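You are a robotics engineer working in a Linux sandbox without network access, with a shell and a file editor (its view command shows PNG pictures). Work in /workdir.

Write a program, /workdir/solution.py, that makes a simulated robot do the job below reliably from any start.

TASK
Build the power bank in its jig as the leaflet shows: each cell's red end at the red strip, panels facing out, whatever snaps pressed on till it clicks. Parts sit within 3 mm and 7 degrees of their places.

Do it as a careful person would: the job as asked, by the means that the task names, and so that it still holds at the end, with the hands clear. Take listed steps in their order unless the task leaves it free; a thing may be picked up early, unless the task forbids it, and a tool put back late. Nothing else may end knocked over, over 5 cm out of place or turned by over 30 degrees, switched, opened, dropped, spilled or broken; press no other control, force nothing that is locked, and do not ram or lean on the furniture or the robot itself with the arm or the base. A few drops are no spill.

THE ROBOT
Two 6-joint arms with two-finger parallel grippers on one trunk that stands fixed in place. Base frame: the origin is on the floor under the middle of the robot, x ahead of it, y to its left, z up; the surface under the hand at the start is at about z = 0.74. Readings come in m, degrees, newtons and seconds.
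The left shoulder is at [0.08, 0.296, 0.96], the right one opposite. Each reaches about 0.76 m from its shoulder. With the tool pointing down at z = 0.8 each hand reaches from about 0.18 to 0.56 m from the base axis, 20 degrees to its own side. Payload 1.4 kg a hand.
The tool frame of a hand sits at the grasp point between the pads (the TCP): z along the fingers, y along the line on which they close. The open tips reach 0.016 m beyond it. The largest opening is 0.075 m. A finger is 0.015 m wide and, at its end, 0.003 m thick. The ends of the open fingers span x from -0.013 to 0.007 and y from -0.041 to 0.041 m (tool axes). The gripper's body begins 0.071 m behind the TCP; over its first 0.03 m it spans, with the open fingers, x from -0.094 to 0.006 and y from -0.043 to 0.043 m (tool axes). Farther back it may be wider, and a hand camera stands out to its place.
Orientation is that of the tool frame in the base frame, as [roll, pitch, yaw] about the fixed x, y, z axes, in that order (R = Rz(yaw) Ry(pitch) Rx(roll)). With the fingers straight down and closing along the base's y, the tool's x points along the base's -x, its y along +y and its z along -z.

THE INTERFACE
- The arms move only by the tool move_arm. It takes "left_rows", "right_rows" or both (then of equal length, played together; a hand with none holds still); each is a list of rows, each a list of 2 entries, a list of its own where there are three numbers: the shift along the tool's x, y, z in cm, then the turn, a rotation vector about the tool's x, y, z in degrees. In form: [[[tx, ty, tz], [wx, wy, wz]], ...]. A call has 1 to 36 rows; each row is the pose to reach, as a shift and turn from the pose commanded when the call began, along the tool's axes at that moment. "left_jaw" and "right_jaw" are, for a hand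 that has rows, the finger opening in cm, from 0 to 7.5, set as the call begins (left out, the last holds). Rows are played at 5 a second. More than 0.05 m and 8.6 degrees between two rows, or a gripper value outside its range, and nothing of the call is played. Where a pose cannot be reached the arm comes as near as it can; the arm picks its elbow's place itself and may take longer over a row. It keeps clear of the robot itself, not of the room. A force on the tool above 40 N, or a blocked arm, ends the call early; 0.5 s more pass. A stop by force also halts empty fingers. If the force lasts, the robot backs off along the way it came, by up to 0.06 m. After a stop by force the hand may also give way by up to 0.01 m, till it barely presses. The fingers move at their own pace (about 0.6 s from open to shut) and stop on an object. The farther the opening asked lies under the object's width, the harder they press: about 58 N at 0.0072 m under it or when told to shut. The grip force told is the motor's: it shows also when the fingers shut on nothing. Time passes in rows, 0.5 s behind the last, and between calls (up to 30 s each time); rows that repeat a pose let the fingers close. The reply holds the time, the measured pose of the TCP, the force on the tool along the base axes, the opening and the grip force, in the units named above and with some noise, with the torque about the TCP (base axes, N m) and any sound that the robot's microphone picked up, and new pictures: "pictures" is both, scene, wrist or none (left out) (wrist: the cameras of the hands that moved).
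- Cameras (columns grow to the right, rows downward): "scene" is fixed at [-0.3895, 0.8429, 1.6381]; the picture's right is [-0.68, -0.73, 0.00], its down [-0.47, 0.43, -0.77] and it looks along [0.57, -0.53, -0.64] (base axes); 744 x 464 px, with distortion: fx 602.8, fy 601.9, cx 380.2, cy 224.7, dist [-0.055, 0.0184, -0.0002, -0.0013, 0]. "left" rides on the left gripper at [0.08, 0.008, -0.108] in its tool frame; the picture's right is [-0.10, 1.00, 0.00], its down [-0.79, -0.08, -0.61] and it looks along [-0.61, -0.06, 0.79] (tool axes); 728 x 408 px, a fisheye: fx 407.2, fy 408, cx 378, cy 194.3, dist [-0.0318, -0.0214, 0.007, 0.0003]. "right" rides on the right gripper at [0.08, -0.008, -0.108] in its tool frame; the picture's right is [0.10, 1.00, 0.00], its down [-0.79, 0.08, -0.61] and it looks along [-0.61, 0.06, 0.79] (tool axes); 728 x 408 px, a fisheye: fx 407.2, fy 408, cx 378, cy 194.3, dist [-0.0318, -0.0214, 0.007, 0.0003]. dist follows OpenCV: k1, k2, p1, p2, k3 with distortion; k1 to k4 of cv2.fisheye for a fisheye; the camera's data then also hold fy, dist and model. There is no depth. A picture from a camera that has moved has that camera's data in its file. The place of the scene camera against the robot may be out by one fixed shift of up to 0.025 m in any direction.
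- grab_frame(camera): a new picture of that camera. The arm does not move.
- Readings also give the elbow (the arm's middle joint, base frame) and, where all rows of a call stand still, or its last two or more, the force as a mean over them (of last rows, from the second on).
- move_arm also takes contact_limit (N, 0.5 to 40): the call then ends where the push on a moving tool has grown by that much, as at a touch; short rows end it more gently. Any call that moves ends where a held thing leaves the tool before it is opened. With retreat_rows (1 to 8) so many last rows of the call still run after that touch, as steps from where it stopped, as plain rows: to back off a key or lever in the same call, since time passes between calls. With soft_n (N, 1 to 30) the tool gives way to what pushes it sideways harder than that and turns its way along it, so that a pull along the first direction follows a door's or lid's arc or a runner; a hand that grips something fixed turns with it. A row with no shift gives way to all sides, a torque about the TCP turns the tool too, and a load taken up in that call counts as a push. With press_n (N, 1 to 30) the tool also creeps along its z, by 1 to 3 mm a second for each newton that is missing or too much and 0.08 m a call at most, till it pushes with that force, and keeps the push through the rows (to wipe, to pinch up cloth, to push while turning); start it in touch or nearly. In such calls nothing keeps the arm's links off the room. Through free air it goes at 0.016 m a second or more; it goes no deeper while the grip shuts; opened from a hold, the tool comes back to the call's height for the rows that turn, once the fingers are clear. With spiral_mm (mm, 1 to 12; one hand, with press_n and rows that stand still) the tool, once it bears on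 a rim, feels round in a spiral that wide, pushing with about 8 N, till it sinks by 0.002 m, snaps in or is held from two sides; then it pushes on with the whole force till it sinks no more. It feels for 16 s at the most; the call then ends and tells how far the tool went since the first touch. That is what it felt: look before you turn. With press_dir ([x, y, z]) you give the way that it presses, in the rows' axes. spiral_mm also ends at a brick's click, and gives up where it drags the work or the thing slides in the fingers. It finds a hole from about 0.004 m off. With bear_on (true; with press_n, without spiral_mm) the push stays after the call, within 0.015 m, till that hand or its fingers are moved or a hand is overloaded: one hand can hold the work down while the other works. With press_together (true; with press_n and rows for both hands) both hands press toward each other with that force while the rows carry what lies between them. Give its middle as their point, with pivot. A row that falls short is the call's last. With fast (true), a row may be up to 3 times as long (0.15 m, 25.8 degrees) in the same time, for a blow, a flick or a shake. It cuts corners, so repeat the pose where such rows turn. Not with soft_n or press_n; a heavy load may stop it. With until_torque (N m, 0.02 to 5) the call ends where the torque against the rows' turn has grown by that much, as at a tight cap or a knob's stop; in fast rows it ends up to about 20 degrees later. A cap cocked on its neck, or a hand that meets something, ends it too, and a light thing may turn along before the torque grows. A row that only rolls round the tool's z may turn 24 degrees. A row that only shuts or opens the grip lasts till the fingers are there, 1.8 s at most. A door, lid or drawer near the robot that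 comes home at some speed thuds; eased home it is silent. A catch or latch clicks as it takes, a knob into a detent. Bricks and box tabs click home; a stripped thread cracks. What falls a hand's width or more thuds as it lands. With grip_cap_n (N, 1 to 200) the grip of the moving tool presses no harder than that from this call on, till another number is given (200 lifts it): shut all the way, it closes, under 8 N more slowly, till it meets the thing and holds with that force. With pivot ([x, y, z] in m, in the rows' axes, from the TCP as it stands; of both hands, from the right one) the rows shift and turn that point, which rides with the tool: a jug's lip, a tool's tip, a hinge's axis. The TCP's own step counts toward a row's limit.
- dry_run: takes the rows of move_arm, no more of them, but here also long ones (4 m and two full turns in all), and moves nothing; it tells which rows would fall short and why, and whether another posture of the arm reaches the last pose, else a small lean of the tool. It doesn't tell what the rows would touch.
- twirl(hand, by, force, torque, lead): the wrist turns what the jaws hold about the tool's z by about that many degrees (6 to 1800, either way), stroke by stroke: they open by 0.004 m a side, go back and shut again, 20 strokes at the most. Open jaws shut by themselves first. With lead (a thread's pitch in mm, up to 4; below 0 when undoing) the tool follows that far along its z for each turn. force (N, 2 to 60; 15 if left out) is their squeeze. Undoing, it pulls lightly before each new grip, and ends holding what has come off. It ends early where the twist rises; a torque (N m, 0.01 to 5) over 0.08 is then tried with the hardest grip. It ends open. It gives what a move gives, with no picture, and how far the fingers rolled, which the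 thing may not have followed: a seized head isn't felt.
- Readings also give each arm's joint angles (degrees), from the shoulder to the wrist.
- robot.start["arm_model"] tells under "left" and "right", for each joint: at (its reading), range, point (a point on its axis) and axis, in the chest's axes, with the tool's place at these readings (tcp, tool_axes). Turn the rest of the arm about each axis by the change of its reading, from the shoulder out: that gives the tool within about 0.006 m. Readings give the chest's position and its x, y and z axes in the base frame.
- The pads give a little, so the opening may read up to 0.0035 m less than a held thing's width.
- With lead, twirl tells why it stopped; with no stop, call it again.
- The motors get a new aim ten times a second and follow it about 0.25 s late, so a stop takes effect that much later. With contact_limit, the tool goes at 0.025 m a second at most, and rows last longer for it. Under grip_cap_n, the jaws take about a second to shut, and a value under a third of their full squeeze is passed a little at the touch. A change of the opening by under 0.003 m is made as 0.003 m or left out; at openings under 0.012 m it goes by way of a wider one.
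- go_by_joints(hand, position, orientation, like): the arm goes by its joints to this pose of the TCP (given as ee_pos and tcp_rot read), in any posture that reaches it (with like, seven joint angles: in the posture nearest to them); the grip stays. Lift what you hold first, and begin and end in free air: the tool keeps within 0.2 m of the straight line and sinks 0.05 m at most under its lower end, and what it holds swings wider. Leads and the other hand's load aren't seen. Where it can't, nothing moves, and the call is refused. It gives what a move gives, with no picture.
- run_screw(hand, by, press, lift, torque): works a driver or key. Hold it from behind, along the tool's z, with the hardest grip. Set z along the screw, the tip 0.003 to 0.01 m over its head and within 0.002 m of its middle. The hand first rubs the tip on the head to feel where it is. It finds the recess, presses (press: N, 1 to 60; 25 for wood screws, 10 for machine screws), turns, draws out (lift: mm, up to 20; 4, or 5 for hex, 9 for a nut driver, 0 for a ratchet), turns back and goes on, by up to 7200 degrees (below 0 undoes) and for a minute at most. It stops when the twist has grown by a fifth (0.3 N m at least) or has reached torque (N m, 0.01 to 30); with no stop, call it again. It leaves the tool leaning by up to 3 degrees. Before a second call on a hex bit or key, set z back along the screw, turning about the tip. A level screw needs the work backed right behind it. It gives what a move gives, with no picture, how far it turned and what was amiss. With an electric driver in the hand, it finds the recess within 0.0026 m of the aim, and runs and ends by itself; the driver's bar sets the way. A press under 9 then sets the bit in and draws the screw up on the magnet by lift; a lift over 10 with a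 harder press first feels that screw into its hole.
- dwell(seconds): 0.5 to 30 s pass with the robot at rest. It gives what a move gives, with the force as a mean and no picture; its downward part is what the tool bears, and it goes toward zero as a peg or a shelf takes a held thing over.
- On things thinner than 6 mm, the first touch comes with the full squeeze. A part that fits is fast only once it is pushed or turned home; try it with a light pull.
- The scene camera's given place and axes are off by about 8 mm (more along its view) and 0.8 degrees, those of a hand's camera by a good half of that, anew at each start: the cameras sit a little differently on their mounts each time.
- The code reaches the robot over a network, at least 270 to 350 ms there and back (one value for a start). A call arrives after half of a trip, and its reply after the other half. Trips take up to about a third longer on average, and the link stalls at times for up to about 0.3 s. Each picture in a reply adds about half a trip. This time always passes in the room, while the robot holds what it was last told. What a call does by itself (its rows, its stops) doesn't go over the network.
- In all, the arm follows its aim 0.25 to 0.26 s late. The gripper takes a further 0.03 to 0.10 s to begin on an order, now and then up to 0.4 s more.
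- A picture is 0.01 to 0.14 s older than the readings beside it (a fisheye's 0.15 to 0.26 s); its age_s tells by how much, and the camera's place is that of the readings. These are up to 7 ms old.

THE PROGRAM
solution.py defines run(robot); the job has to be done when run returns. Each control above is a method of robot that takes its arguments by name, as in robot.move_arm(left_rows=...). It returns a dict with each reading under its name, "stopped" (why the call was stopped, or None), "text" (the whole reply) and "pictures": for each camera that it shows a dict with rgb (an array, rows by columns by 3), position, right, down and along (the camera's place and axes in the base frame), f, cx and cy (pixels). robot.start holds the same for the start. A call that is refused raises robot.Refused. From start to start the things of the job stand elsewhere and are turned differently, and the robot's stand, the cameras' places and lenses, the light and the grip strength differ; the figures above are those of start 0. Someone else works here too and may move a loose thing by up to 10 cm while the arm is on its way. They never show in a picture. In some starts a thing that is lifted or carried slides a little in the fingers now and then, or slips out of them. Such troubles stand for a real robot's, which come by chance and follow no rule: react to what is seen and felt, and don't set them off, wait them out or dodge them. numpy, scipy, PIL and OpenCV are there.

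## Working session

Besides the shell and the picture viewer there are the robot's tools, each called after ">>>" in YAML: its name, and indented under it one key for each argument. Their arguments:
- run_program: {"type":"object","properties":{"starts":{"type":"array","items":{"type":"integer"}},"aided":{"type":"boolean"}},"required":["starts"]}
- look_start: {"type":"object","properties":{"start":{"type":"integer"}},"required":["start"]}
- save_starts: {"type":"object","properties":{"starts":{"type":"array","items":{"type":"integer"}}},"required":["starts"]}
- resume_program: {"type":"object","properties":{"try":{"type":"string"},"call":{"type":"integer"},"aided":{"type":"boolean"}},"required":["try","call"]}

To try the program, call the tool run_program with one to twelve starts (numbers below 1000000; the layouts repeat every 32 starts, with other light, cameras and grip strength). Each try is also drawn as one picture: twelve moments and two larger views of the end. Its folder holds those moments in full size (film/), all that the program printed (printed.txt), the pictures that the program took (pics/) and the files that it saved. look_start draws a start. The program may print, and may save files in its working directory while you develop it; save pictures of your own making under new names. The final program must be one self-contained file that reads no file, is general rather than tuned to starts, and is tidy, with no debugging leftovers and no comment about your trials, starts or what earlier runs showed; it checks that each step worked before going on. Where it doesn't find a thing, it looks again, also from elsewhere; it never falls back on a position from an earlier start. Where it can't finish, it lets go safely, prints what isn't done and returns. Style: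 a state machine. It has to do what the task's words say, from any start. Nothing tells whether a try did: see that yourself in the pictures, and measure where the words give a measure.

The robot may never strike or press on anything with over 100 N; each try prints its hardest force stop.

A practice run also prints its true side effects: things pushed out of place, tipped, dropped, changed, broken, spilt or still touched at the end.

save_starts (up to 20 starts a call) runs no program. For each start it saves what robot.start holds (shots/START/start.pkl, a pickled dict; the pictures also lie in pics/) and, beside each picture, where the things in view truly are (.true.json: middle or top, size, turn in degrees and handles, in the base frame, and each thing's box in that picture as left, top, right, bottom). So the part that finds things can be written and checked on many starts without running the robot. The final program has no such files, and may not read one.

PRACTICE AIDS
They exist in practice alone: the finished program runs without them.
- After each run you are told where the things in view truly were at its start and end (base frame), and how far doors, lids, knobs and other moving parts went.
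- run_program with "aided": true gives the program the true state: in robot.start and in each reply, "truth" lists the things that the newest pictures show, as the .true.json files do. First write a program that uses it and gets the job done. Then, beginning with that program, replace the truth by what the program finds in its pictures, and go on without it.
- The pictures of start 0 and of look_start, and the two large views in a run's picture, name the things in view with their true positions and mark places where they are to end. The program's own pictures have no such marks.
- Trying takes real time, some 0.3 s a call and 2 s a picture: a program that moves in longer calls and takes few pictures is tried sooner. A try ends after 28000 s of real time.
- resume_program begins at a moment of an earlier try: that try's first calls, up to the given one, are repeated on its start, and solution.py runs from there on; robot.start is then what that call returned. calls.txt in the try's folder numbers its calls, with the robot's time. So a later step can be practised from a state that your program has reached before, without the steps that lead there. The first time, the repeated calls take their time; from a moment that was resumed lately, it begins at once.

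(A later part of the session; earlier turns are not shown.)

```bash
cd /workdir && cat src/i_scene.py src/j_plan.py
```

```text
CELL_TRAY_HOLDS = [("red strip", 0, 0, 17), ("black strip", 0, -46, 17)]
PART_TRAY_HOLDS = [("bar", 5, 75, 18.3), ("bar", 5, 123, 18.3), ("port panel", -65, 0, 20.3), ("circuit board", 0, 0, 20.7),
                   ("lamp panel", -115, 0, 20.3)]
FAIR, GOOD = 0.38, 0.45     # matches that do for a part where it is expected, and for a new find


class Scene:
    """What is known to be on the table."""

    def __init__(self, arms):
        self.survey = Survey(arms)
        self.housing, self.jig, self.leaflet = None, Body(jig_shape(), None), None
        self.trays, self.holders, self.parts, self.merged = [], [], [], []
        self.tray_kinds = [(cell_tray_shape(), CELL_TRAY_HOLDS), (part_tray_shape(), PART_TRAY_HOLDS)]

    def bodies(self, but=None):
        fixed = [self.housing, self.jig] if self.housing else []
        return [body for body in fixed + self.trays + self.parts if body is not but]

    def around(self, view, body):
        """The other bodies that may cover or back this one in a picture, with their poses in the camera."""
        reach, to_camera = norm(body.shape.bounds[1] - body.shape.bounds[0]) / 2 + 0.04, inv(view.camera)
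        return [(other.shape, to_camera @ other.pose) for other in self.bodies(body)
                if other.pose is not None and other.distance(body.place) < reach]

    def taken(self, view, also=()):
        """The pixels that known parts and the housing account for."""
        mask = np.zeros(view.hidden.shape, bool)
        for body in [self.housing, *self.parts, *also]:
            if body.seat is None:
                mask |= hull_mask(view, body.shape, inv(view.camera) @ body.pose, 2.5 * MM)
        return mask

    def floor(self, point):
        """The height of the table or tray at that point."""
        under = np.r_[point[:2], TABLE_Z + 4 * MM]
        return TABLE_Z + 8 * MM * any(tray.distance(under) < 0 for tray in self.trays)

    def loose(self, kind):
        return [part for part in self.parts if part.kind is kind and part.seat is None]

    def missing(self, kind):
        return len(kind.seats) - sum(part.kind is kind for part in self.parts + self.merged)

    def holder(self, part):
        """The pose of the tray's holder in which a part stands, if any."""
        for kind, tray, at in self.holders:
            offset = apply(inv(tray.pose @ at), part.place)
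            if kind is part.kind and norm(offset[:2]) < 14 * MM and part.pose[2, 2] > 0.93:
                return tray.pose @ at

    def sight(self, view, fixture, least=0.27):
        """Finds a fixed thing in a picture and learns from it; gives its pose if it shows well."""
        prior, cov = self.survey.prior(view, fixture)
        if prior[2, 3] < 0.05 or norm(prior[:3, 3]) > 0.58:
            return None
        fit = fit_shape(view, fixture.shape, prior, cov, view.up, self.around(view, fixture))
        if fit.count < 80 or fit.score < max(least, 0.27 + 22 / fit.count) or fit.cost > 40:
            return None
        self.survey.learn(view, fixture, fit)
        self.refresh()
        return view.camera @ fit.T

    def sight_fixtures(self, view):
        for fixture in self.survey.fixtures:
            if fixture.distance(view.arm.pose_at(view.q)[:3, 3]) < 0.15:
                self.sight(view, fixture, 0.4)

    def merge(self, part):
        """Makes a part that has snapped on one body with the housing; the lid covers all that is in it."""
        lid = part.kind.name == "lid"
        if part in self.parts and (lid or part.kind.guides.snap == "tapped"):
            self.housing.shape = closed_shape() if lid else self.housing.shape.joined(part.shape, part.seat[:3, 3])
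            self.merged += [other for other in self.parts if other is part or lid and other.seat is not None]
            self.parts = [other for other in self.parts if other not in self.merged]

    def refresh(self):
        """Keeps all things where the survey now puts them."""
        self.jig.pose = self.housing.pose
        for part in self.parts + self.merged:
            if part.seat is not None:
                part.pose = self.housing.pose @ part.seat
            elif part.anchor:
                arm, q, held = part.anchor
                part.pose = arm.pose_at(q) @ held
        for arm in self.survey.arms:
            if arm.holding:
                arm.holding.pose = arm.held

    def adopt(self, fixture, views, fits):
        """Takes a fixed thing into the survey, from fits (merit, view, fit) and then from the other pictures."""
        fits = sorted(fits, key=lambda entry: -entry[0])
        fixture.pose, used = fits[0][1].camera @ fits[0][2].T, []
        self.survey.add(fixture)
        for merit, view, fit in fits:
            if merit > 0.7 * fits[0][0] and view not in used and self.survey.surprise(view, fixture, fit) < 30:
                self.survey.learn(view, fixture, fit)
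                self.refresh()
                used.append(view)
        for _ in range(2):
            for view in sorted(views, key=lambda view: off_centre(view, fixture.place)):
                if view not in used and self.sight(view, fixture, 0.47) is not None:
                    used.append(view)

    def find_housing(self, views):
        shape, fits = housing_shape(), []
        for view in views:
            nothing = np.zeros(view.hidden.shape, bool)
            for points in stains(view, "pale", nothing, TABLE_Z + 15 * MM, 0.003, 0.04):
                placing = inv(view.camera) @ best_placing(view, shape, "pale", np.eye(4), TABLE_Z, points, nothing)
                for prior in placing, placing @ HALF_TURN:
                    cov = spread([9, 6, 5], [3, 3, 4]) + along_ray(prior, 25)
                    fit = fit_shape(view, shape, prior, cov, view.up, [(self.jig.shape, prior)])
                    fits.append((fit.merit * min(1, fit.count / 400), view, fit))
        if any(merit > 0.45 for merit, _, _ in fits):
            self.housing = Body(shape, None)
            self.adopt(self.housing, views, fits)

    def find_leaflet(self, views):
        """The leaflet's stand is the large pale thing behind the housing; all behind its foot is kept clear of."""
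        frame, feet = self.housing.pose, []
        for view in views:
            pale = (hue_map(view) == HUES.index("pale")) & (view.hidden == 0) & ~self.taken(view)
            pale = cv2.morphologyEx(pale.astype(np.uint8), cv2.MORPH_OPEN, np.ones((3, 25), np.uint8))
            x, y, _ = apply(inv(frame), on_level(view, np.argwhere(pale)[:, ::-1], TABLE_Z)).T
            behind = np.sort(y[(abs(x) < 0.25) & (0.12 < y) & (y < 0.4)])
            if len(behind) > 500:
                feet.append(behind[100])
        if feet:
            lean = shift(y=np.median(feet) - 10 * MM) @ turn(X, -10 * DEG)
            self.leaflet = Body(Shape([(-330, 330, 0, 300, -10, 300, WHITE)], step=50), frame @ lean)

    def find_tray(self, views, shape, holders):
        """Looks for a tray under the parts that stand in its holders: (kind, x, y) in millimetres."""
        fits = []
        for kind, x, y in holders:
            for part in self.loose(kind):
                view = min(views, key=lambda view: off_centre(view, part.place))
                for twin in kind.twins:
                    level = pose(rot(Z * heading(part.pose @ twin)), (*part.place[:2], TABLE_Z))
                    tray = Body(shape, level @ shift(-x * MM, -y * MM))
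                    cov = carried(spread([3, 3, 5], 2), shift(x * MM, y * MM))
                    fit = fit_shape(view, shape, inv(view.camera) @ tray.pose, cov, view.up, self.around(view, tray), 1)
                    fits.append((fit.merit * min(1, fit.count / 200), view, fit))
        best = max(fits, key=lambda entry: entry[0], default=(0,))
        if best[0] > 0.3:
            self.trays.append(Body(shape, None))
            self.adopt(self.trays[-1], views, [best])
            return self.trays[-1]

    def examine(self, view, part, mm=1.0):
        """Fits a loose part to a picture. Gives how well it matched, and how much the picture has to say."""
        prior, others = inv(view.camera) @ part.pose, self.around(view, part)
        if prior[2, 3] < 0.05 or norm(prior[:3, 3]) > 0.65:
            return 0.0, 0.0
        shown = likeness(view, part.shape, prior, others)[1]
        if shown < 0.35:
            return 0.0, 0.0
        fit = fit_shape(view, part.shape, prior, part.cov + view.arm_doubt(prior, mm, 0.3 * mm), view.up, others)
        match = np.sqrt(max(fit.merit, 0) * likeness(view, part.shape, fit.T, others)[0])
        if match > FAIR:
            part.pose = view.camera @ fit.T
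            part.cov = 4 * fit.cov + spread(0.4, 0.6) + along_ray(fit.T, 15 * norm(fit.T[:3, 3]))
            part.pin(view.arm, view.q)
        return match, shown * min(1, 0.25 / norm(prior[:3, 3])) ** 2

    def reexamine(self, view, part):
        """Whether a picture shows the part about where it was, lying in any way; brings its pose up to date."""
        loosely = Body(part.shape, part.pose, part.kind, part.cov + spread(6, 8))
        match = self.examine(view, part, 2)[0]
        if match < 0.75 and not (self.holder(part) is not None and match > GOOD):
            self.parts.remove(part)
            taken = self.taken(view)
            rivals = [(loosely, self.examine(view, loosely)[0])]
            rivals += [self.candidate(view, part.kind, hue, points, taken) for hue, points in self.patches(view, part.kind, taken)
                       if np.abs(points - part.place).max(1).min() < 15 * MM]
            rival, rival_match = max(rivals, key=lambda entry: entry[1])
            if rival_match > max(match + 0.06, GOOD) and rival.distance(part.place) < 25 * MM:
                part.pose, part.cov, part.anchor, match = rival.pose, rival.cov, rival.anchor, rival_match
                self.ground(part)
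                self.examine(view, part)
            self.parts.append(part)
        if match > FAIR:
            self.orient([view], part)
            self.ground(part)
            self.parts = [other for other in self.parts if other is part or other.seat is not None or other.distance(part.place) > 0]
        return match > FAIR

    def ground(self, part):
        """Lays a part flat on its holder, the tray or the table, unless it clearly rests on something higher."""
        holder, up = self.holder(part), part.pose[2, :3]
        flat = max((rest[2, :3] for rest in part.kind.rests), key=lambda axis: axis @ up)
        lowest = apply(part.pose, part.shape.points[(part.shape.points @ up).argmin()])
        gap = lowest[2] - self.floor(lowest) if holder is None else part.place[2] - holder[2, 3]
        if holder is not None or gap < 3 * np.sqrt(up @ part.cov[:3, :3] @ up + (1.2 * MM) ** 2):
            if holder is not None or angle_between(flat, up) < part.kind.levels:
                part.constrain(np.c_[np.zeros((3, 3)), skew(up)], flat - up, 0.2 * DEG)
                gap = gap if holder is not None else part.place[2] - part.kind.half_height(part.pose) - self.floor(lowest)
            part.constrain(np.r_[part.pose[2, :3], np.zeros(3)][None], [-gap], 1.0 * MM)
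        if holder is not None and len(part.kind.twins) == 1 and part.pose[:3, 0] @ holder[:3, 0] < 0:
            part.pose, part.cov = part.pose @ HALF_TURN, carried(part.cov, HALF_TURN)
        part.pin(*part.anchor[:2])

    def patches(self, view, kind, taken):
        """The patches of colour that may belong to a part of that kind."""
        return [(hue, points) for hue in kind.hues
                for points in stains(view, hue, taken, TABLE_Z + 12 * MM, kind.area, 60 * kind.area)]

    def candidate(self, view, kind, hue, points, taken):
        """The pose of a part of that kind that best explains a patch of colour."""
        best, best_match = None, 0.0
        for rest in kind.rests:
            height = TABLE_Z + 6 * MM + kind.half_height(rest)
            part = Body(kind.shape, best_placing(view, kind.shape, hue, rest, height, points, taken), kind)
            part.cov = carried(spread(2, 5 if kind.axle is None else [12, 12, 4]), inv(rest)) + along_ray(inv(view.camera) @ part.pose, 9)
            match = self.examine(view, part)[0] * (1 if rest is kind.rests[0] else 0.9)
            if match > best_match:
                best, best_match = part, match
        return best, best_match

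    def orient(self, views, part):
        """Turns a part into another pose of the same outline, if the pictures show its marks that way."""
        seen = [(view, inv(view.camera) @ part.pose) for view in views]
        votes = [sum(contest(view, part.shape, T, T @ flip) for view, T in seen) for flip in part.kind.flips]
        if min(votes, default=0) < -0.25:
            flip = part.kind.flips[np.argmin(votes)]
            part.pose, part.cov = part.pose @ flip, carried(part.cov, inv(flip))
            part.pin(*part.anchor[:2])

    def confirm(self, views, part):
        """Fits a part to the pictures that should show it best; gives how well they bear it out."""
        nearest = sorted(views, key=lambda view: -off_centre(view, part.place))[-4:]
        looks = np.array([self.examine(view, part, 2.5) for view in nearest[-1:] + nearest])[1:]
        self.orient([view for view, (match, _) in zip(nearest, looks) if match > GOOD], part)
        return looks[:, 0] @ looks[:, 1] / (looks[:, 1].sum() + 0.02)

    def find(self, views, kind, guesses=()):
        """Adds the parts of a kind that are not known yet, as far as the pictures show them."""
        found = [Body(kind.shape, T, kind, spread(2, 1.5)) for T in guesses]
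        merits, tried = [self.confirm(views, part) for part in found], set()
        for view in views * 2:
            if sum(merit > 0.55 for merit in merits) >= self.missing(kind) + (not guesses):
                break
            taken = self.taken(view, [part for part, merit in zip(found, merits) if merit > GOOD])
            for hue, points in self.patches(view, kind, taken):
                mark = (view, tuple(points.mean(0).round(2)))
                if mark in tried or self.leaflet and self.leaflet.distance(np.median(points, 0)) < 0:
                    continue
                tried.add(mark)
                part, match = self.candidate(view, kind, hue, points, taken)
                if match > GOOD:
                    found.append(part)
                    merits.append(self.confirm(views, part))
        for merit, part in sorted(zip(merits, found), key=lambda entry: -entry[0]):
            apart = all(other.distance(part.place) > 0 for other in self.parts)
            if merit > GOOD and apart and self.missing(kind):
                self.parts.append(part)

    def take_stock(self, views, kinds):
        """Finds the parts that are still missing, and the trays that some of them come in."""
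        for name in "lid", "bar", "cell", "red strip", "black strip", "port panel":
            if self.missing(kinds[name]):
                self.find(views, kinds[name])
< truncated line 266 >
            tray = self.find_tray(views, shape, [(kinds[name], x, y) for name, x, y, _ in holders])
            if tray:
                self.tray_kinds.remove((shape, holders))
                for name, *place in holders:
                    self.holders.append((kinds[name], tray, shift(*np.array(place) * MM)))
                    if self.missing(kinds[name]):
                        self.find(views, kinds[name], [tray.pose @ self.holders[-1][2]])
        for kind in kinds.values():
            if self.missing(kind):
                self.find(views, kind)
        for part in self.parts:
            if part.seat is None:
                self.ground(part)


def off_centre(view, point):
    """Smaller for the pictures that show a point nearer and more in their middle."""
    seen = apply(inv(view.camera), point)
    return norm(seen) * (1 + angle_between(seen, np.array([0, -0.15, 1]))) + (not view.shows(view.project(seen), 30))


# ---------------------------------------------------------------- choosing a hand and a grasp

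def hand_surface():
    """Points on the shut hand in the tool's axes, and the way each moves along y as the hand opens."""
    points, sides = [], []
    for z in np.array([16, 13, 10, 6, 2, -4, -11, -18, -25, -33, -43, -53, -66]) * MM:
        back = np.interp(-z, np.r_[-FINGER_BACK[:, 2], 0.07], np.r_[FINGER_BACK[:, 0], -0.06])
        thickness = np.interp(-z, np.r_[-TIP, -FINGER_OUTER[:, 2]], np.r_[2.6 * MM, FINGER_OUTER[:, 1]])
        for x in np.linspace(back, 6.8 * MM, 4):
            points += [(x, side * y, z) for side in BOTH for y in (0, thickness)]
            sides += [-1, -1, 1, 1]
    body = [(x, y, z) for x in np.linspace(-94, 6, 5) for y in np.linspace(-46, 46, 5) for z in (-71, -101)]
    camera = [(80 + x, y, -108 + z) for x in (-18, 18) for y in (-26, 0, 26) for z in (-25, 8)]
    return np.vstack([points, np.array(body + camera) * MM]), np.r_[sides, np.zeros(len(body + camera))]


HAND_POINTS, HAND_SIDES = hand_surface()
HAND_CORNERS = HAND_POINTS[ConvexHull(HAND_POINTS[:, ::2]).vertices]
PLATE = np.array([0.169, 0.856]) + np.outer(HAND_SIDES == 0, [0.014, 0.011])    # how far ahead or how high each point has to be
ROOMY = 8 * MM
LEAST_LEEWAY = 2.5 * DEG
DETOUR = 3.0


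def hand_points(T, opening):
    """The hand's surface for one pose or an array of them."""
    local = HAND_POINTS + np.multiply.outer(opening, np.outer(HAND_SIDES / 2, Y))
    return local @ np.swapaxes(T[..., :3, :3], -1, -2) + T[..., None, :3, 3]


def clearance(points, bodies):
    """For each set of points, how near it comes to the table or to any of the bodies, up to ROOMY."""
    gaps = np.minimum(points[..., 2].min(1) - TABLE_Z, ROOMY)
    first, last = points.min((0, 1), initial=np.inf), points.max((0, 1), initial=-np.inf)
    for body in bodies:
        corners = apply(body.pose, body.shape.corners)
        low, high = corners.min(0) - ROOMY, corners.max(0) + ROOMY
        if (last > low).all() and (first < high).all():
            sets, near = np.nonzero(((points > low) & (points < high)).all(2))
            np.minimum.at(gaps, sets, body.distance(points[sets, near]))
    return gaps


def off_plate(points):
    """The shift that takes the hand's points clear of the plate on which the arms stand."""
    depth = (PLATE - points[..., ::2]).clip(0)
    ahead = depth[..., 0] < depth[..., 1]
    return (depth[..., 0] * ahead).max(-1)[..., None] * X + (depth[..., 1] * ~ahead).max(-1)[..., None] * Z


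def reach_costs(arm, T):
    """The cost of tool poses for their nearness to the joints' limits; wrist and camera have to clear the shoulders."""
    room, free = arm.leeway(T), True
    for point, radius in (-LINKS[5][1], 0.155), (arm.mount[:3, 3], 0.12):
        place = T[..., :3, 3] + T[..., :3, :3] @ point
        free &= np.hypot(place[..., 0] - arm.base[0, 3], abs(place[..., 1]) - abs(arm.base[1, 3])) > radius
    return np.where((room > LEAST_LEEWAY) & free, 1.5 * np.maximum(0, 1 - room / (12 * DEG)) ** 2, np.inf)


def blind(arm, T, point):
    """For each tool pose, whether the plate hides the surroundings of a point from the camera."""
    (edge, top), eye = PLATE[0], T[..., :3, 3] + T[..., :3, :3] @ arm.mount[:3, 3]
    share = (top - point[2]) / np.maximum(eye[..., 2] - point[2], top - point[2])
    return (eye[..., 0] < edge + 0.01) & (share * eye[..., 0] + (1 - share) * (point[0] - 0.03) < edge)


def crowding(arm, T, openings, bodies, least, costs=0.0):
    """The cost of each pose of the hand for its nearness to the joints' limits and to other things."""
    costs = costs + reach_costs(arm, T)
    usable = np.flatnonzero(np.isfinite(costs))
    points = hand_points(T[usable], openings[usable])
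    gaps = np.where(off_plate(points).any(1), -np.inf, clearance(points, bodies))
    costs[usable] += np.where(gaps > least, (np.maximum(0, least + 4 * MM - gaps) / (3 * MM)) ** 2, np.inf)
    return costs


def rolled(T, angle):
    """Tool poses leant sideways about their pads."""
    pads, axes = T[:, :3, 3] + T[:, :3, :3] @ PAD, unit(np.cross(T[:, :3, 1], Z))
    R, leant = Rotation.from_rotvec(axes * angle).as_matrix(), T.copy()
    leant[:, :3, :3] = R @ T[:, :3, :3]
    leant[:, :3, 3] = pads - leant[:, :3, :3] @ PAD
    return leant


def pick_costs(arm, kind, T, bodies, wanted):
    """For each wanted grasp of a part lying at T: the least cost, and the tool's pose and opening that give it."""
    grasps, part = kind.grasps, Body(kind.shape, T)
    costs, poses, openings = np.full(len(wanted), np.inf), grasps.poses.copy(), grasps.widths.copy()
    for roll in sorted(np.arange(-kind.roll, kind.roll + 1, 5), key=abs):
        for (play, price), stance in product(((kind.play, 0), (0.6 * kind.play, 0.4), (4 * MM, 1.5)), kind.stances(T)):
            straight, price = stance @ grasps.poses, price + (roll / 18) ** 2
            chosen = np.flatnonzero(wanted & (straight[:, 2, 2] < -0.55) & (costs > price))
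            tool, opening = rolled(straight[chosen], roll * DEG), grasps.widths[chosen] + play
            cost = crowding(arm, tool, opening, [*bodies, part], 0.3 * MM, price)
            cost += reach_costs(arm, shift(z=25 * MM) @ tool)
            better = cost < costs[chosen]
            costs[chosen[better]], poses[chosen[better]] = cost[better], tool[better]
            openings[chosen[better]] = opening[better]
    return costs + grasps.costs + blind(arm, shift(z=50 * MM) @ poses, part.place), poses, openings


def put_costs(arm, grasps, widths, goal, bodies, drop):
    """For each grasp, the cost of bringing the part to the goal and letting it go a little above it."""
    tool = shift(z=drop) @ goal @ grasps
    steep = np.where(tool[:, 2, 2] < -0.55, (1 + tool[:, 2, 2]) * 3, np.inf)
    return crowding(arm, tool, widths + 1 * MM, bodies, -0.6 * MM, steep) + reach_costs(arm, shift(z=25 * MM) @ tool)


def eased(T):
    """Tool poses, turned back about their pads where they lean a little more than the table allows."""
    pitch = np.arctan2(-T[..., 2, 0], -T[..., 2, 2]).ravel()
    back = np.clip(pitch - pitch.clip(-32 * DEG, 38 * DEG), -15 * DEG, 15 * DEG)
    turns = np.tile(np.eye(4), (len(back), 1, 1))
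    turns[:, :3, :3] = Rotation.from_rotvec(np.outer(back, Y)).as_matrix()
    return T @ shift(*PAD) @ turns.reshape(T.shape) @ shift(*-PAD)


def table_costs(arm, T):
    """A rough cost of tool poses that take a part from the bare table."""
    lowest = (T[..., 2, :3] @ HAND_CORNERS.T).min(-1) + T[..., 2, 3]
    nearest = (T[..., 0, :3] @ HAND_CORNERS.T).min(-1) + T[..., 0, 3]
    usable = (lowest > TABLE_Z + 0.5 * MM) & (nearest > 0.21) & (T[..., 2, 2] < -0.55) & (abs(T[..., 2, 1]) < 0.1)
    return np.where(usable, reach_costs(arm, T), np.inf)


class Carry:
    """One pick and put: by which arm, with which grasp, and where the part is to go."""

    def __init__(self, cost=np.inf, arm=None, index=0, pick=None, opening=0.0, goal=None, final=True):
        self.cost, self.arm, self.index, self.pick, self.opening = cost, arm, index, pick, opening
        self.goal, self.final = goal, final


def cheapest(carries):
    return min(carries, key=lambda carry: carry.cost, default=Carry())


class Planner:
    """Finds the easiest way to bring a part to its seat, by way of the table where one grasp won't do."""

    def __init__(self, scene, part, seat):
        self.scene, self.part, self.kind, self.arms = scene, part, part.kind, scene.survey.arms
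        self.bodies = scene.bodies(part) + [scene.leaflet] * bool(scene.leaflet)
        self.goals = [scene.housing.pose @ seat @ twin for twin in self.kind.twins]
        self.seating = {arm: self.costs_to(arm, self.goals, self.kind.guides.home) for arm in self.arms}

    def costs_to(self, arm, goals, drop):
        grasps = self.kind.grasps
        return np.array([put_costs(arm, grasps.poses, grasps.widths, goal, self.bodies, drop) for goal in goals])

    def picks(self, arm, T, wanted):
        """As pick_costs, with a price on the grasps that are like one that has failed."""
        costs, poses, openings = pick_costs(arm, self.kind, T, self.bodies, wanted)
        grasps = self.kind.grasps.poses
        for index in [index for other, index in self.part.shunned if other is arm]:
            costs += 2.5 * np.exp(-4 * ((grasps - grasps[index]) ** 2).sum((1, 2)))
        return costs, poses, openings

    def direct(self, T, arms):
        """The best carry from the pose T straight to the seat."""
        carries = []
        for arm in arms:
            picks, poses, openings = self.picks(arm, T, np.isfinite(self.seating[arm]).any(0))
            costs = self.seating[arm] + picks
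            goal, index = np.unravel_index(costs.argmin(), costs.shape)
            carries.append(Carry(costs.min(), arm, index, poses[index], openings[index], self.goals[goal]))
        return cheapest(carries)

    def free_spots(self, count=8):
        """Places on the bare table, spread out and with as much room round them as there is."""
        spots = np.array([(x, y, TABLE_Z + 4 * MM) for x in np.arange(0.25, 0.56, 0.015) for y in np.arange(-0.5, 0.56, 0.015)])
        room = np.min([body.distance(spots) for body in self.bodies], 0) - norm(self.kind.shape.bounds[1, :2])
        merits, chosen = np.minimum(room, 0.05) - 0.03 * abs(spots[:, 1]) - 0.05 * abs(spots[:, 0] - 0.36), []
        merits[room < 0] -= 0.02
        for _ in range(count):
            chosen.append(spots[merits.argmax()])
            merits[np.linalg.norm(spots - chosen[-1], axis=1) < 0.07] = -np.inf
        return chosen

    def stopovers(self, rests):
        """Poses in which the part could rest on the table."""
        kind, poses = self.kind, []
        for x, y, _ in self.free_spots():
            for rest, yaw in product(rests, np.arange(0, 360, 20) * DEG):
                T = pose(rot(Z * yaw), (x, y, TABLE_Z + kind.half_height(rest))) @ rest
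                if min(body.distance(apply(T, kind.shape.points[::3])).min() for body in self.bodies) > 8 * MM:
                    poses.append(T)
        return np.array(poses)

    def detour(self, T, arms):
        """The best carry to a place on the table from which the seat can be reached."""
        grasps, stops = self.kind.grasps, self.stopovers(self.kind.rests if self.kind.stands else ())
        if not len(stops):
            return Carry()
        takes = stops[:, None] @ grasps.poses
        puts = eased(takes)
        take = {arm: table_costs(arm, takes) + grasps.costs for arm in self.arms}
        put = {arm: table_costs(arm, puts) for arm in self.arms}
        onward = {arm: self.seating[arm].min(0) for arm in self.arms}
        for _ in range(2):
            worth = np.min([(take[arm] + onward[arm]).min(1) for arm in self.arms], 0)[:, None] + DETOUR
            onward = {arm: np.minimum(onward[arm], (put[arm] + worth).min(0)) for arm in self.arms}
        carries = []
        for arm in arms:
            picks, poses, openings = self.picks(arm, T, np.isfinite(put[arm] + worth).any(0))
            costs = put[arm] + worth + picks
            stop, index = np.unravel_index(np.argsort(costs, None)[:600], costs.shape)
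            costs = crowding(arm, puts[stop, index], grasps.widths[index] + 8 * MM, self.bodies, 0, costs[stop, index])
            stop, index = stop[costs.argmin()], index[costs.argmin()]
            goal = puts[stop, index] @ inv(grasps.poses[index])
            goal[2, 3] = TABLE_Z + self.kind.half_height(goal)
            carries.append(Carry(costs.min(), arm, index, poses[index], openings[index], goal, False))
        return cheapest(carries)

    def aside(self, arm):
        """A place on the table for the part as it is held, if there is one."""
        stops = self.stopovers([pose(arm.held[:3, :3])])
        if len(stops):
            costs = crowding(arm, stops @ arm.grasp, np.full(len(stops), arm.opening + 8 * MM), self.bodies, -4 * MM)
            if np.isfinite(costs.min()):
                return stops[costs.argmin()]

    def plan(self, T, arms):
        carry = self.direct(T, arms)
        return carry if carry.cost < DETOUR + 1 else cheapest([carry, self.detour(T, arms)])


def vantage(scene, arms, point, distance=0.11):
    """An arm and a pose of its tool from which its camera looks at a point."""
    turns = list(product(range(-90, 91, 15), range(-20, 51, 10)))
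    poses = np.array([pose(pointing(*angles), point) @ shift(0.3 * distance, 0, -distance) for angles in turns])
    costs = np.array([(yaw / 90) ** 2 + ((pitch - 10) / 25) ** 2 for yaw, pitch in turns])
    bodies = [scene.leaflet] * bool(scene.leaflet)
    costs = np.array([crowding(arm, poses, np.full(len(poses), WIDE), bodies, 4 * MM, costs) +
                      20 * blind(arm, poses, point) + 3 * max(0, -arm.side * point[1]) for arm in arms])
    arm, index = np.unravel_index(costs.argmin(), costs.shape)
    return (arms[arm], poses[index]) if np.isfinite(costs.min()) else (None, None)


def fingertips_on(arms, point, bodies, active, whim):
    """An arm, a pose in which its shut fingertips touch a point, and the place of the touch on the tool.
    It is near the present pose of the active arm, or chosen more at random the greater the whim."""
    poses = np.array([pose(pointing(yaw, pitch)) for yaw in range(-120, 121, 10) for pitch in range(0, 41, 5)])
    tips = np.array([HAND_POINTS[(HAND_POINTS @ T[2, :3]).argmin()] * [1, 0, 1] if T[2, 2] > -0.999 else TIP * Z for T in poses])
    poses[:, :3, 3] = point - np.einsum("nij,nj->ni", poses[:, :3, :3], tips)
    costs = np.array([crowding(arm, shift(z=3 * MM) @ poses, np.zeros(len(poses)), bodies, -2 * MM, 5 * (1 + poses[:, 2, 2])) +
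                      (0.1 * ((poses - arm.pose)[:, :3, :3] ** 2).sum((1, 2)) if arm is active else 0.8) * (whim == 0)
                      for arm in arms])
    costs += np.random.default_rng(whim).random(costs.shape) * (whim > 0)
    arm, index = np.unravel_index(costs.argmin(), costs.shape)
    return arms[arm], poses[index], tips[index]
```

```bash
cd /workdir && cat src/f_arm.py src/e_kinematics.py src/d_models.py
```

```text
# An arm's errors: six joint offsets, three links' sag per newton metre, and its base's tilt and shift.
USUAL_ERRORS = np.r_[np.array([0, 0, -1.1, -0.2, 0, 0, 0.06, 0.3, 0.5, 0, -1]) * DEG, np.zeros(3)]
ERROR_SPREAD = np.r_[np.array([0.6, 0.6, 1, 1.8, 1.8, 2.5, 0.03, 0.08, 0.15, 0.3, 0.5]) * DEG, np.full(3, 3 * MM)]
ERRORS = len(USUAL_ERRORS)


def flex(q, errors):
    """By how much the links truly lie off the motors' angles."""
    return errors[:6] + np.r_[0, errors[6:9], 0, 0] * gravity_torques(q)


def stand(errors):
    return pose(rot(np.r_[errors[9:11], 0]), errors[11:])


def error_prior():
    """Mean and covariance of an arm's errors: they turn the hand by degrees, but largely cancel at the fingertips."""
    q = solve_joints(pose(DOWN, (0.36, 0, -0.16)))

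    def tip(errors):
        return (stand(errors) @ chain(q + flex(q, errors))[0])[:3, 3]

    mixing = np.eye(ERRORS)
    mixing[11:, :11] = np.transpose([tip(USUAL_ERRORS) - tip(USUAL_ERRORS + 1e-5 * step) for step in mixing[:11]]) / 1e-5
    return USUAL_ERRORS + np.r_[np.zeros(11), chain(q)[0][:3, 3] - tip(USUAL_ERRORS)], (mixing * ERROR_SPREAD ** 2) @ mixing.T


class Arm:
    """One arm: its readings, the joint angles last commanded, and what has been learnt of its errors."""

    def __init__(self, hand, start):
        self.hand, self.side = hand, SIDE[hand]
        self.base = shift(*np.array(start["chest position"]).round(3) + [0.06, 0.3 * self.side, 0])
        self.errors = error_prior()[0]
        self.mount, self.wood = nominal_mount(hand), None
        self.holding, self.grasp, self.adrift = None, None, False
        self.read(start)
        self.aim, self.bias, self.jaw = self.q, np.zeros(3), self.opening

    def read(self, reply):
        R = Rotation.from_euler("xyz", reply[self.hand + "_tcp_rot"], degrees=True).as_matrix()
        self.q = solve_joints(inv(self.base) @ pose(R, reply[self.hand + "_ee_pos"]))
        self.opening = reply[self.hand + "_width"]

    def pose_at(self, q, errors=None):
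        errors = self.errors if errors is None else errors
        return self.base @ stand(errors) @ chain(q + flex(q, errors))[0]

    def joints_for(self, T):
        q = solve_joints(inv(self.base @ stand(self.errors)) @ T)
        return q - flex(q - flex(q, self.errors), self.errors)

    def leeway(self, T):
        """The joints' leeway at one pose or an array of them."""
        sag = np.r_[0, self.errors[6:9] * [11, 4.6, 0], 0, 0]
        return leeway(solve_joints(inv(self.base @ stand(self.errors)) @ T) - self.errors[:6] - sag)

    @property
    def pose(self):
        return self.pose_at(self.q)

    @property
    def held(self):
        """The pose of the part in the hand."""
        return self.pose @ inv(self.grasp)

    @property
    def empty(self):
        """Whether the fingers have shut on nothing."""
        return self.opening < 1.2 * MM

    def torques(self, q, force, point):
        """The joints' torques with which a point of the hand pushes with that force."""
        _, places, axes = chain(q)
        return np.cross(axes, point - self.base[:3, 3] - places) @ force


class View(Picture):
    """A picture with the arm's state at the time."""

    def __init__(self, arm, data):
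        super().__init__(data)
        self.arm, self.q, self.opening, self.hues = arm, arm.q, arm.opening, None

    def mask_fingers(self):
        hide_fingers(self, inv(self.arm.mount), self.arm.hand, self.opening)
        return self

    @property
    def camera(self):
        return self.arm.pose_at(self.q) @ self.arm.mount

    @property
    def up(self):
        return self.camera[2, :3]

    def arm_doubt(self, T, mm=1.0, degrees=0.25):
        """What the arm's unknown errors add to the covariance of a pose T in the camera."""
        return carried(spread(mm, degrees), inv(self.arm.mount @ T))


class Sighting:
    """A fixed thing's pose in one picture."""

    def __init__(self, view, fixture, fit):
        self.arm, self.q, self.fixture, self.T = view.arm, view.q, fixture, fit.T
        self.weight = np.linalg.inv(8 * fit.cov + view.arm_doubt(fit.T, 0.7, 0.2) + along_ray(fit.T, 12 * norm(fit.T[:3, 3]) ** 2))
        self.state = self.miss = self.jacobian = None


class Survey:
    """Both arms' errors and the places of the fixed things, adjusted to all sightings so far."""

    def __init__(self, arms):
        self.arms, self.fixtures, self.sightings = list(arms), [], []
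        errors, cov = error_prior()
        self.state = self.guess = np.r_[errors, errors]
        self.cov = block_diag(cov, cov)
        self.belief = np.linalg.inv(self.cov)

    def add(self, fixture):
        self.fixtures.append(fixture)
        place = np.r_[fixture.pose[:2, 3], heading(fixture.pose)]
        self.state, self.guess = np.r_[self.state, place], np.r_[self.guess, place]
        self.belief = block_diag(self.belief, np.diag(np.array([0.1, 0.1, 20 * DEG]) ** -2))
        self.adjust()

    def entries(self, thing):
        if thing in self.arms:
            return ERRORS * self.arms.index(thing) + np.arange(ERRORS)
        return 2 * ERRORS + 3 * self.fixtures.index(thing) + np.arange(3)

    def place(self, fixture, state):
        x, y, yaw = state[self.entries(fixture)]
        return pose(rot(Z * yaw), (x, y, TABLE_Z))

    def expect(self, arm, q, fixture):
        """The fixture's pose in the camera, and how that changes with the state."""
        def seen(state):
            return inv(arm.pose_at(q, state[self.entries(arm)]) @ arm.mount) @ self.place(fixture, state)

        T, jacobian = seen(self.state), np.zeros((6, len(self.state)))
        for i in np.r_[self.entries(arm), self.entries(fixture)]:
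            jacobian[:, i] = to_twist(inv(T) @ seen(self.state + 1e-5 * np.eye(len(self.state))[i])) / 1e-5
        return T, jacobian

    def prior(self, view, fixture):
        T, jacobian = self.expect(view.arm, view.q, fixture)
        return T, 2 * jacobian @ self.cov @ jacobian.T + view.arm_doubt(T, 1.5, 0.4)

    def surprise(self, view, fixture, fit):
        T, cov = self.prior(view, fixture)
        miss = to_twist(inv(T) @ fit.T)
        return miss @ np.linalg.solve(cov + 6 * fit.cov, miss)

    def learn(self, view, fixture, fit):
        self.sightings = [s for s in self.sightings if s.q is not view.q or s.fixture is not fixture]
        self.sightings.append(Sighting(view, fixture, fit))
        self.adjust()

    def adjust(self):
        for round_ in range(6):
            hessian, pull = self.belief, self.belief @ (self.guess - self.state)
            for s in self.sightings:
                if s.state is None or len(s.state) < len(self.state) or np.abs(s.state - self.state).max() > 0.01:
                    T, s.jacobian = self.expect(s.arm, s.q, s.fixture)
                    s.state, s.miss = self.state, to_twist(inv(T) @ s.T)
                miss = s.miss - s.jacobian @ (self.state - s.state)
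                trust = 1 / (1 + miss @ s.weight @ miss / 15) if round_ else 1
                hessian = hessian + trust * s.jacobian.T @ s.weight @ s.jacobian
                pull = pull + trust * s.jacobian.T @ s.weight @ miss
            self.cov = np.linalg.inv(hessian)
            self.state = self.state + self.cov @ pull
        for arm in self.arms:
            arm.errors = self.state[self.entries(arm)]
        for fixture in self.fixtures:
            fixture.pose = self.place(fixture, self.state)


# ---------------------------------------------------------------- the arms' geometry

SHOULDER, UPPER_ARM, FOREARM, ELBOW_OFFSET, WRIST, HAND, TCP_OFFSET = 0.02, 0.264, 0.245, 0.06, 0.074, 0.1663, 0.0443
JOINT_LOW = np.array([-140, -88, 24, -88, -88, -118]) * DEG
JOINT_HIGH = np.array([140, 118, 175, 88, 88, 118]) * DEG
STIFFNESS = np.array([80, 78, 78, 11, 10, 10.0])
FRICTION = np.array([0.2, 0.55, 0.45, 0.06, 0.035, 0.035])
LINKS = [(Z, SHOULDER * X), (Y, UPPER_ARM * Z), (Y, FOREARM * Z - ELBOW_OFFSET * X), (Y, WRIST * Z), (X, 0 * Z),
         (Z, TCP_OFFSET * X + HAND * Z)]
LINK_WEIGHTS = np.array([0, 14.7, 9.8, 4.4, 3.9, 6.9])
DOWN = np.diag([-1.0, 1, -1])


def pointing(yaw, pitch=0.0, roll=0.0):
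    """A tool's orientation (degrees): fingers down and camera toward the robot, then leant outward and turned."""
    return rot(Z * yaw * DEG) @ rot(-Y * pitch * DEG) @ rot(X * roll * DEG) @ DOWN


def chain(q):
    """The tool's pose, and each joint's place and axis, as seen from the arm's base."""
    R, p, places, axes = np.eye(3), np.zeros(3), [], []
    for (axis, link), angle in zip(LINKS, q):
        places.append(p)
        axes.append(R @ axis)
        R = R @ rot(axis * angle)
        p = p + R @ link
    return pose(R, p), np.array(places), np.array(axes)


def gravity_torques(q):
    T, places, axes = chain(q)
    centres = np.vstack([(places[:4] + places[1:5]) / 2, places[5] + 0.02 * T[:3, 2], places[5] + T[:3, :3] @ [0.02, 0, 0.06]])
    moments = np.cumsum((centres * LINK_WEIGHTS[:, None])[::-1], 0)[::-1] - places * np.cumsum(LINK_WEIGHTS[::-1])[::-1, None]
    return axes[:, 1] * moments[:, 0] - axes[:, 0] * moments[:, 1]


def solve_joints(T):
    """Joint angles for one pose or an array of them; beyond reach the elbow's angle falls below its range."""
    R = T[..., :3, :3]
    wrist = T[..., :3, 3] - R @ LINKS[5][1]
    swing = np.arctan2(wrist[..., 1], wrist[..., 0])
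    c, s = np.cos(swing)[..., None], np.sin(swing)[..., None]
    outward, sideways, upward = c * R[..., 0, :] + s * R[..., 1, :], c * R[..., 1, :] - s * R[..., 0, :], R[..., 2, :]
    lean = -np.arcsin(sideways[..., 2].clip(-1, 1))
    slope = np.arctan2(outward[..., 2], upward[..., 2]) % (2 * np.pi)
    spin = np.arctan2(sideways[..., 0], sideways[..., 1])
    out = np.hypot(wrist[..., 0], wrist[..., 1]) - SHOULDER - WRIST * np.sin(slope)
    rise = wrist[..., 2] - WRIST * np.cos(slope)
    forearm = np.hypot(FOREARM, ELBOW_OFFSET)
    bend = np.arccos(((out ** 2 + rise ** 2 - UPPER_ARM ** 2 - forearm ** 2) / (2 * UPPER_ARM * forearm)).clip(-1, 1))
    shoulder = np.arctan2(out, rise) - np.arctan2(forearm * np.sin(bend), UPPER_ARM + forearm * np.cos(bend))
    elbow = bend + np.arctan2(ELBOW_OFFSET, FOREARM)
    return np.stack([swing, shoulder, elbow, slope - shoulder - elbow, lean, spin], -1)


def leeway(q):
    """How far the joints are from their limits; the nearly straight elbow gains little reach by turning."""
    return np.minimum((q - JOINT_LOW) * [1, 1, 0.45, 1, 1, 1], JOINT_HIGH - q).min(-1)


def within_limits(q):
    """The allowed joint angles that keep the hand nearest to where q would put it."""
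    return (q + max(JOINT_LOW[2] - q[2], 0) * np.array([0, -0.49, 1, -0.51, 0, 0])).clip(JOINT_LOW, JOINT_HIGH)


# ---------------------------------------------------------------- what the things look like (mm)
# All frames are turned like the housing's: x toward its port end, y toward its red side, z up.

GREY, FLOOR, METAL = (150, 152, 152), (122, 124, 124), (135, 126, 120)
WOOD, DARK_WOOD, PEG = (190, 140, 80), (125, 85, 48), (100, 65, 35)
RED, BLACK, WHITE, ORANGE = (185, 32, 26), (46, 44, 42), (208, 198, 185), (220, 100, 15)
GREEN, DARK_GREEN, YELLOW, BLUE, BRASS = (55, 160, 85), (25, 115, 55), (205, 175, 20), (40, 80, 140), (205, 160, 95)
SCREEN, GLOW, DIGIT, LAMP_RIM = (35, 35, 42), (35, 37, 48), (70, 110, 180), (140, 135, 130)
MIRRORED, MIRRORED_WOOD, HOLE = (25, 80, 40), (130, 105, 85), (35, 25, 20)
BOTH = (-1, 1)
BAY, PITCH, LID_SEAT = -18.0, 22.17, 41.4
BAYS = [BAY + (i - 2.5) * PITCH for i in range(6)]


def jig_shape():
    boxes = [(-119, 119, -53.9, 53.9, 0, 6, DARK_WOOD)]
    for s in BOTH:
        for e in BOTH:
            boxes += [(109.7 * e, 119.8 * e, 22.1 * s, 52.1 * s, 6, 13.2, DARK_WOOD),
                      (75.2 * e, 109.7 * e, 41.7 * s, 52.1 * s, 6, 13.2, DARK_WOOD)]
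    tabs = [(119 * e, 145 * e, -11, 11, 0, 2, METAL) for e in BOTH]
    return Shape(boxes + tabs, [(2, (134 * e, 0, 4), 4.5, 2, METAL) for e in BOTH])


def housing_shape():
    """Its origin lies on the table under its middle."""
    boxes, pins = [(-108, 108, -40, 40, 6, 9, FLOOR)], []
    boxes += [(BAY + i * PITCH - 1.3, BAY + i * PITCH + 1.3, -32.5, 32.5, 9, 17.6, GREY) for i in range(-3, 4)]
    for s in BOTH:
        boxes += [(BAY - 3 * PITCH, BAY + 3 * PITCH, 22 * s, 31 * s, 9, 9.05, RED if s > 0 else BLACK),
                  (-108, 108, 37.05 * s, 40.05 * s, 6, 19.9, GREY), (63.5, 95.5, 15 * s, 24 * s, 9, 12.95, GREY)]
        pins.append((2, (71, 19.3 * s, 15.1), 1.6, 2.15, GREY))
        for e in BOTH:
            post, stop = BAY + 74 * e, BAY + 72 * e
            pins.append((2, (post, 16 * s, 29.6), 1.8, 1.9, GREY))
            boxes += [(post - 4, post + 4, 10 * s, 22 * s, 9, 27.7, GREY),
                      (stop - 1.35, stop + 1.35, 30.2 * s, 37.05 * s, 9, 17.5, GREY),
                      (106 * e, 108 * e, 26 * s, 37.05 * s, 9, 19.7, GREY),
                      (98.1 * e, 100.8 * e, 26 * s, 37.05 * s, 9, 19.7, GREY),
                      (100.8 * e, 106 * e, 30.6 * s, 37.05 * s, 9, 19.7, GREY)]
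    return Shape(boxes, pins)


def cell_tray_shape():
    """Its origin lies on the table under the red strip's holder."""
    boxes = [(-139.3, 139.3, -161, 28.1, 0, 8, WOOD)]
    for s in BOTH:
        for e in BOTH:
            boxes += [(48.2 * e, 62 * e, y + 2.4 * s, y + 10.3 * s, 8, 14.1, DARK_WOOD) for y in (0, -46)]
            for x in np.arange(-120, 121, 48) + 8.2 * s:
                boxes.append((x - 1.8, x + 1.8, 16.3 * e - 120, 27.7 * e - 120, 8, 11.2, PEG))
    return Shape(boxes)


def part_tray_shape():
    """Its origin lies on the table under the circuit board's holder."""
    boxes = [(-134.6, 144.4, -41, 148.3, 0, 8, WOOD)]
    for s in BOTH:
        boxes += [(5 + 45.2 * s, 5 + 54.9 * s, 61.7, 136.4, 8, 15.7, DARK_WOOD), (-10, 10, 7 * s, 15 * s, 8, 15.7, DARK_WOOD)]
        boxes += [(x + 2.7 * s, x + 10.5 * s, 16.1 * e, 27.9 * e, 8, 14.1, DARK_WOOD) for x in (-115, -65) for e in BOTH]
    return Shape(boxes)


def strip_shape(colour):
    pads = [(x - BAY - 4.5, x - BAY + 4.5, -1.85, 1.85, -5.2, 6.4, BRASS) for x in BAYS]
    return Shape([(-70, 70, -1.62, 1.62, -8.6, 8.6, colour)] + pads)


def cell_shape():
    return Shape(cylinders=[(1, (0, -4.95, 0), 8.9, 27.55, GREEN), (1, (0, 27.55, 0), 8.9, 4.95, RED),
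                            (1, (0, -32.5, 0), 7, 0.05, (170, 130, 90)), (1, (0, 32.5, 0), 4.2, 0.05, (150, 110, 75))])


def board_shape():
    """The sides of the ports mirror the board."""
    boxes = [(-17, 17, -24, 24, -5, -3.6, DARK_GREEN), (-14.85, -3.2, -13, 13, -3.6, -0.9, BLACK)]
    for s in BOTH:
        boxes += [(2.8, 16.95, 2.25 * s, 16.7 * s, -3.6, 4.65, MIRRORED), (2.8, 17, 2.25 * s, 16.7 * s, 4.65, 4.7, METAL),
                  (16.95, 17, 2.25 * s, 16.7 * s, -3.6, 4.65, MIRRORED_WOOD), (17, 17.05, 3.4 * s, 15.6 * s, -2, 3.2, HOLE)]
    return Shape(boxes, [(2, (-8.85, 19.5 * s, -3.6), 2.46, 0.05, (150, 110, 75)) for s in BOTH], step=1.5)


def display_shape():
    eights = [(2, (1.95 * e, 3.67 * s, z), radius, 0.02, colour) for s in BOTH for e in BOTH
              for z, radius, colour in ((7.0, 2.88, DIGIT), (7.04, 1.08, GLOW))]
    return Shape([(-7, 7, -13.5, 13.5, -6.9, 6.9, WHITE), (-5.67, 5.67, -12.14, 12.14, 6.9, 6.93, SCREEN),
                  (-5, 5, -7, 7, 6.93, 6.96, GLOW)], eights, step=1)


def lamp_panel_shape():
    lamps = [(0, (-out, y, 0), radius, 0.05, colour) for y in (-15.2, 0, 15.2)
             for out, radius, colour in ((1.8, 6.4, LAMP_RIM), (1.85, 3.1, YELLOW))]
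    return Shape([(-1.8, 1.8, -30, 30, -12.1, 12.1, WHITE)], lamps, step=1.5)


def port_panel_shape():
    ports = [(1.8, 1.85, 3.4 * s, 15.6 * s, -6.3, -0.5, BLACK) for s in BOTH]
    return Shape([(-1.8, 1.8, -30, 30, -12.1, 12.1, ORANGE)] + ports, step=1.5)


def bar_shape():
    return Shape([(-80, 80, -6, 6, -2.5, 2.5, YELLOW)], [(2, (74.1 * s, 0, 2.5), 2.47, 0.05, (85, 70, 25)) for s in BOTH])


def lid_shape(z=0.0, beneath=()):
    boxes = [(-108, 108, -39.8, 39.8, -6.5, -3.5, BLUE), (-47.5, 47.5, -6.6, 6.6, 12.7, 21.4, BLACK),
             (62, 80, -16, 16, -3.5, -3.45, BLACK)]
    for s in BOTH:
        boxes += [(37.3 * s, 47.7 * s, -5.5, 5.5, -3.5, 12.7, BLUE), (-108, 108, 26 * s, 39.8 * s, -21.5, -6.5, BLUE)]
    return Shape([(*box[:4], box[4] + z, box[5] + z, box[6]) for box in boxes] + list(beneath),
                 [(2, (-78.2, 0, z - 0.8), 2.45, 2.7, WHITE)])


def closed_shape():
    """The housing with its panels and its lid on."""
    return lid_shape(LID_SEAT, [(-108, 108, -40, 40, 6, 9, GREY), (-108, 108, 26, 40, 9, 19.9, GREY),
                                (-108, 108, -40, -26, 9, 19.9, GREY), (-105.2, 0, -30, 30, 9, 33.2, WHITE),
                                (0, 105.2, -30, 30, 9, 33.2, ORANGE)])


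def button_shape():
    return Shape(cylinders=[(2, (0, 0, 0), 7.35, 5.25, RED)], step=1)
```

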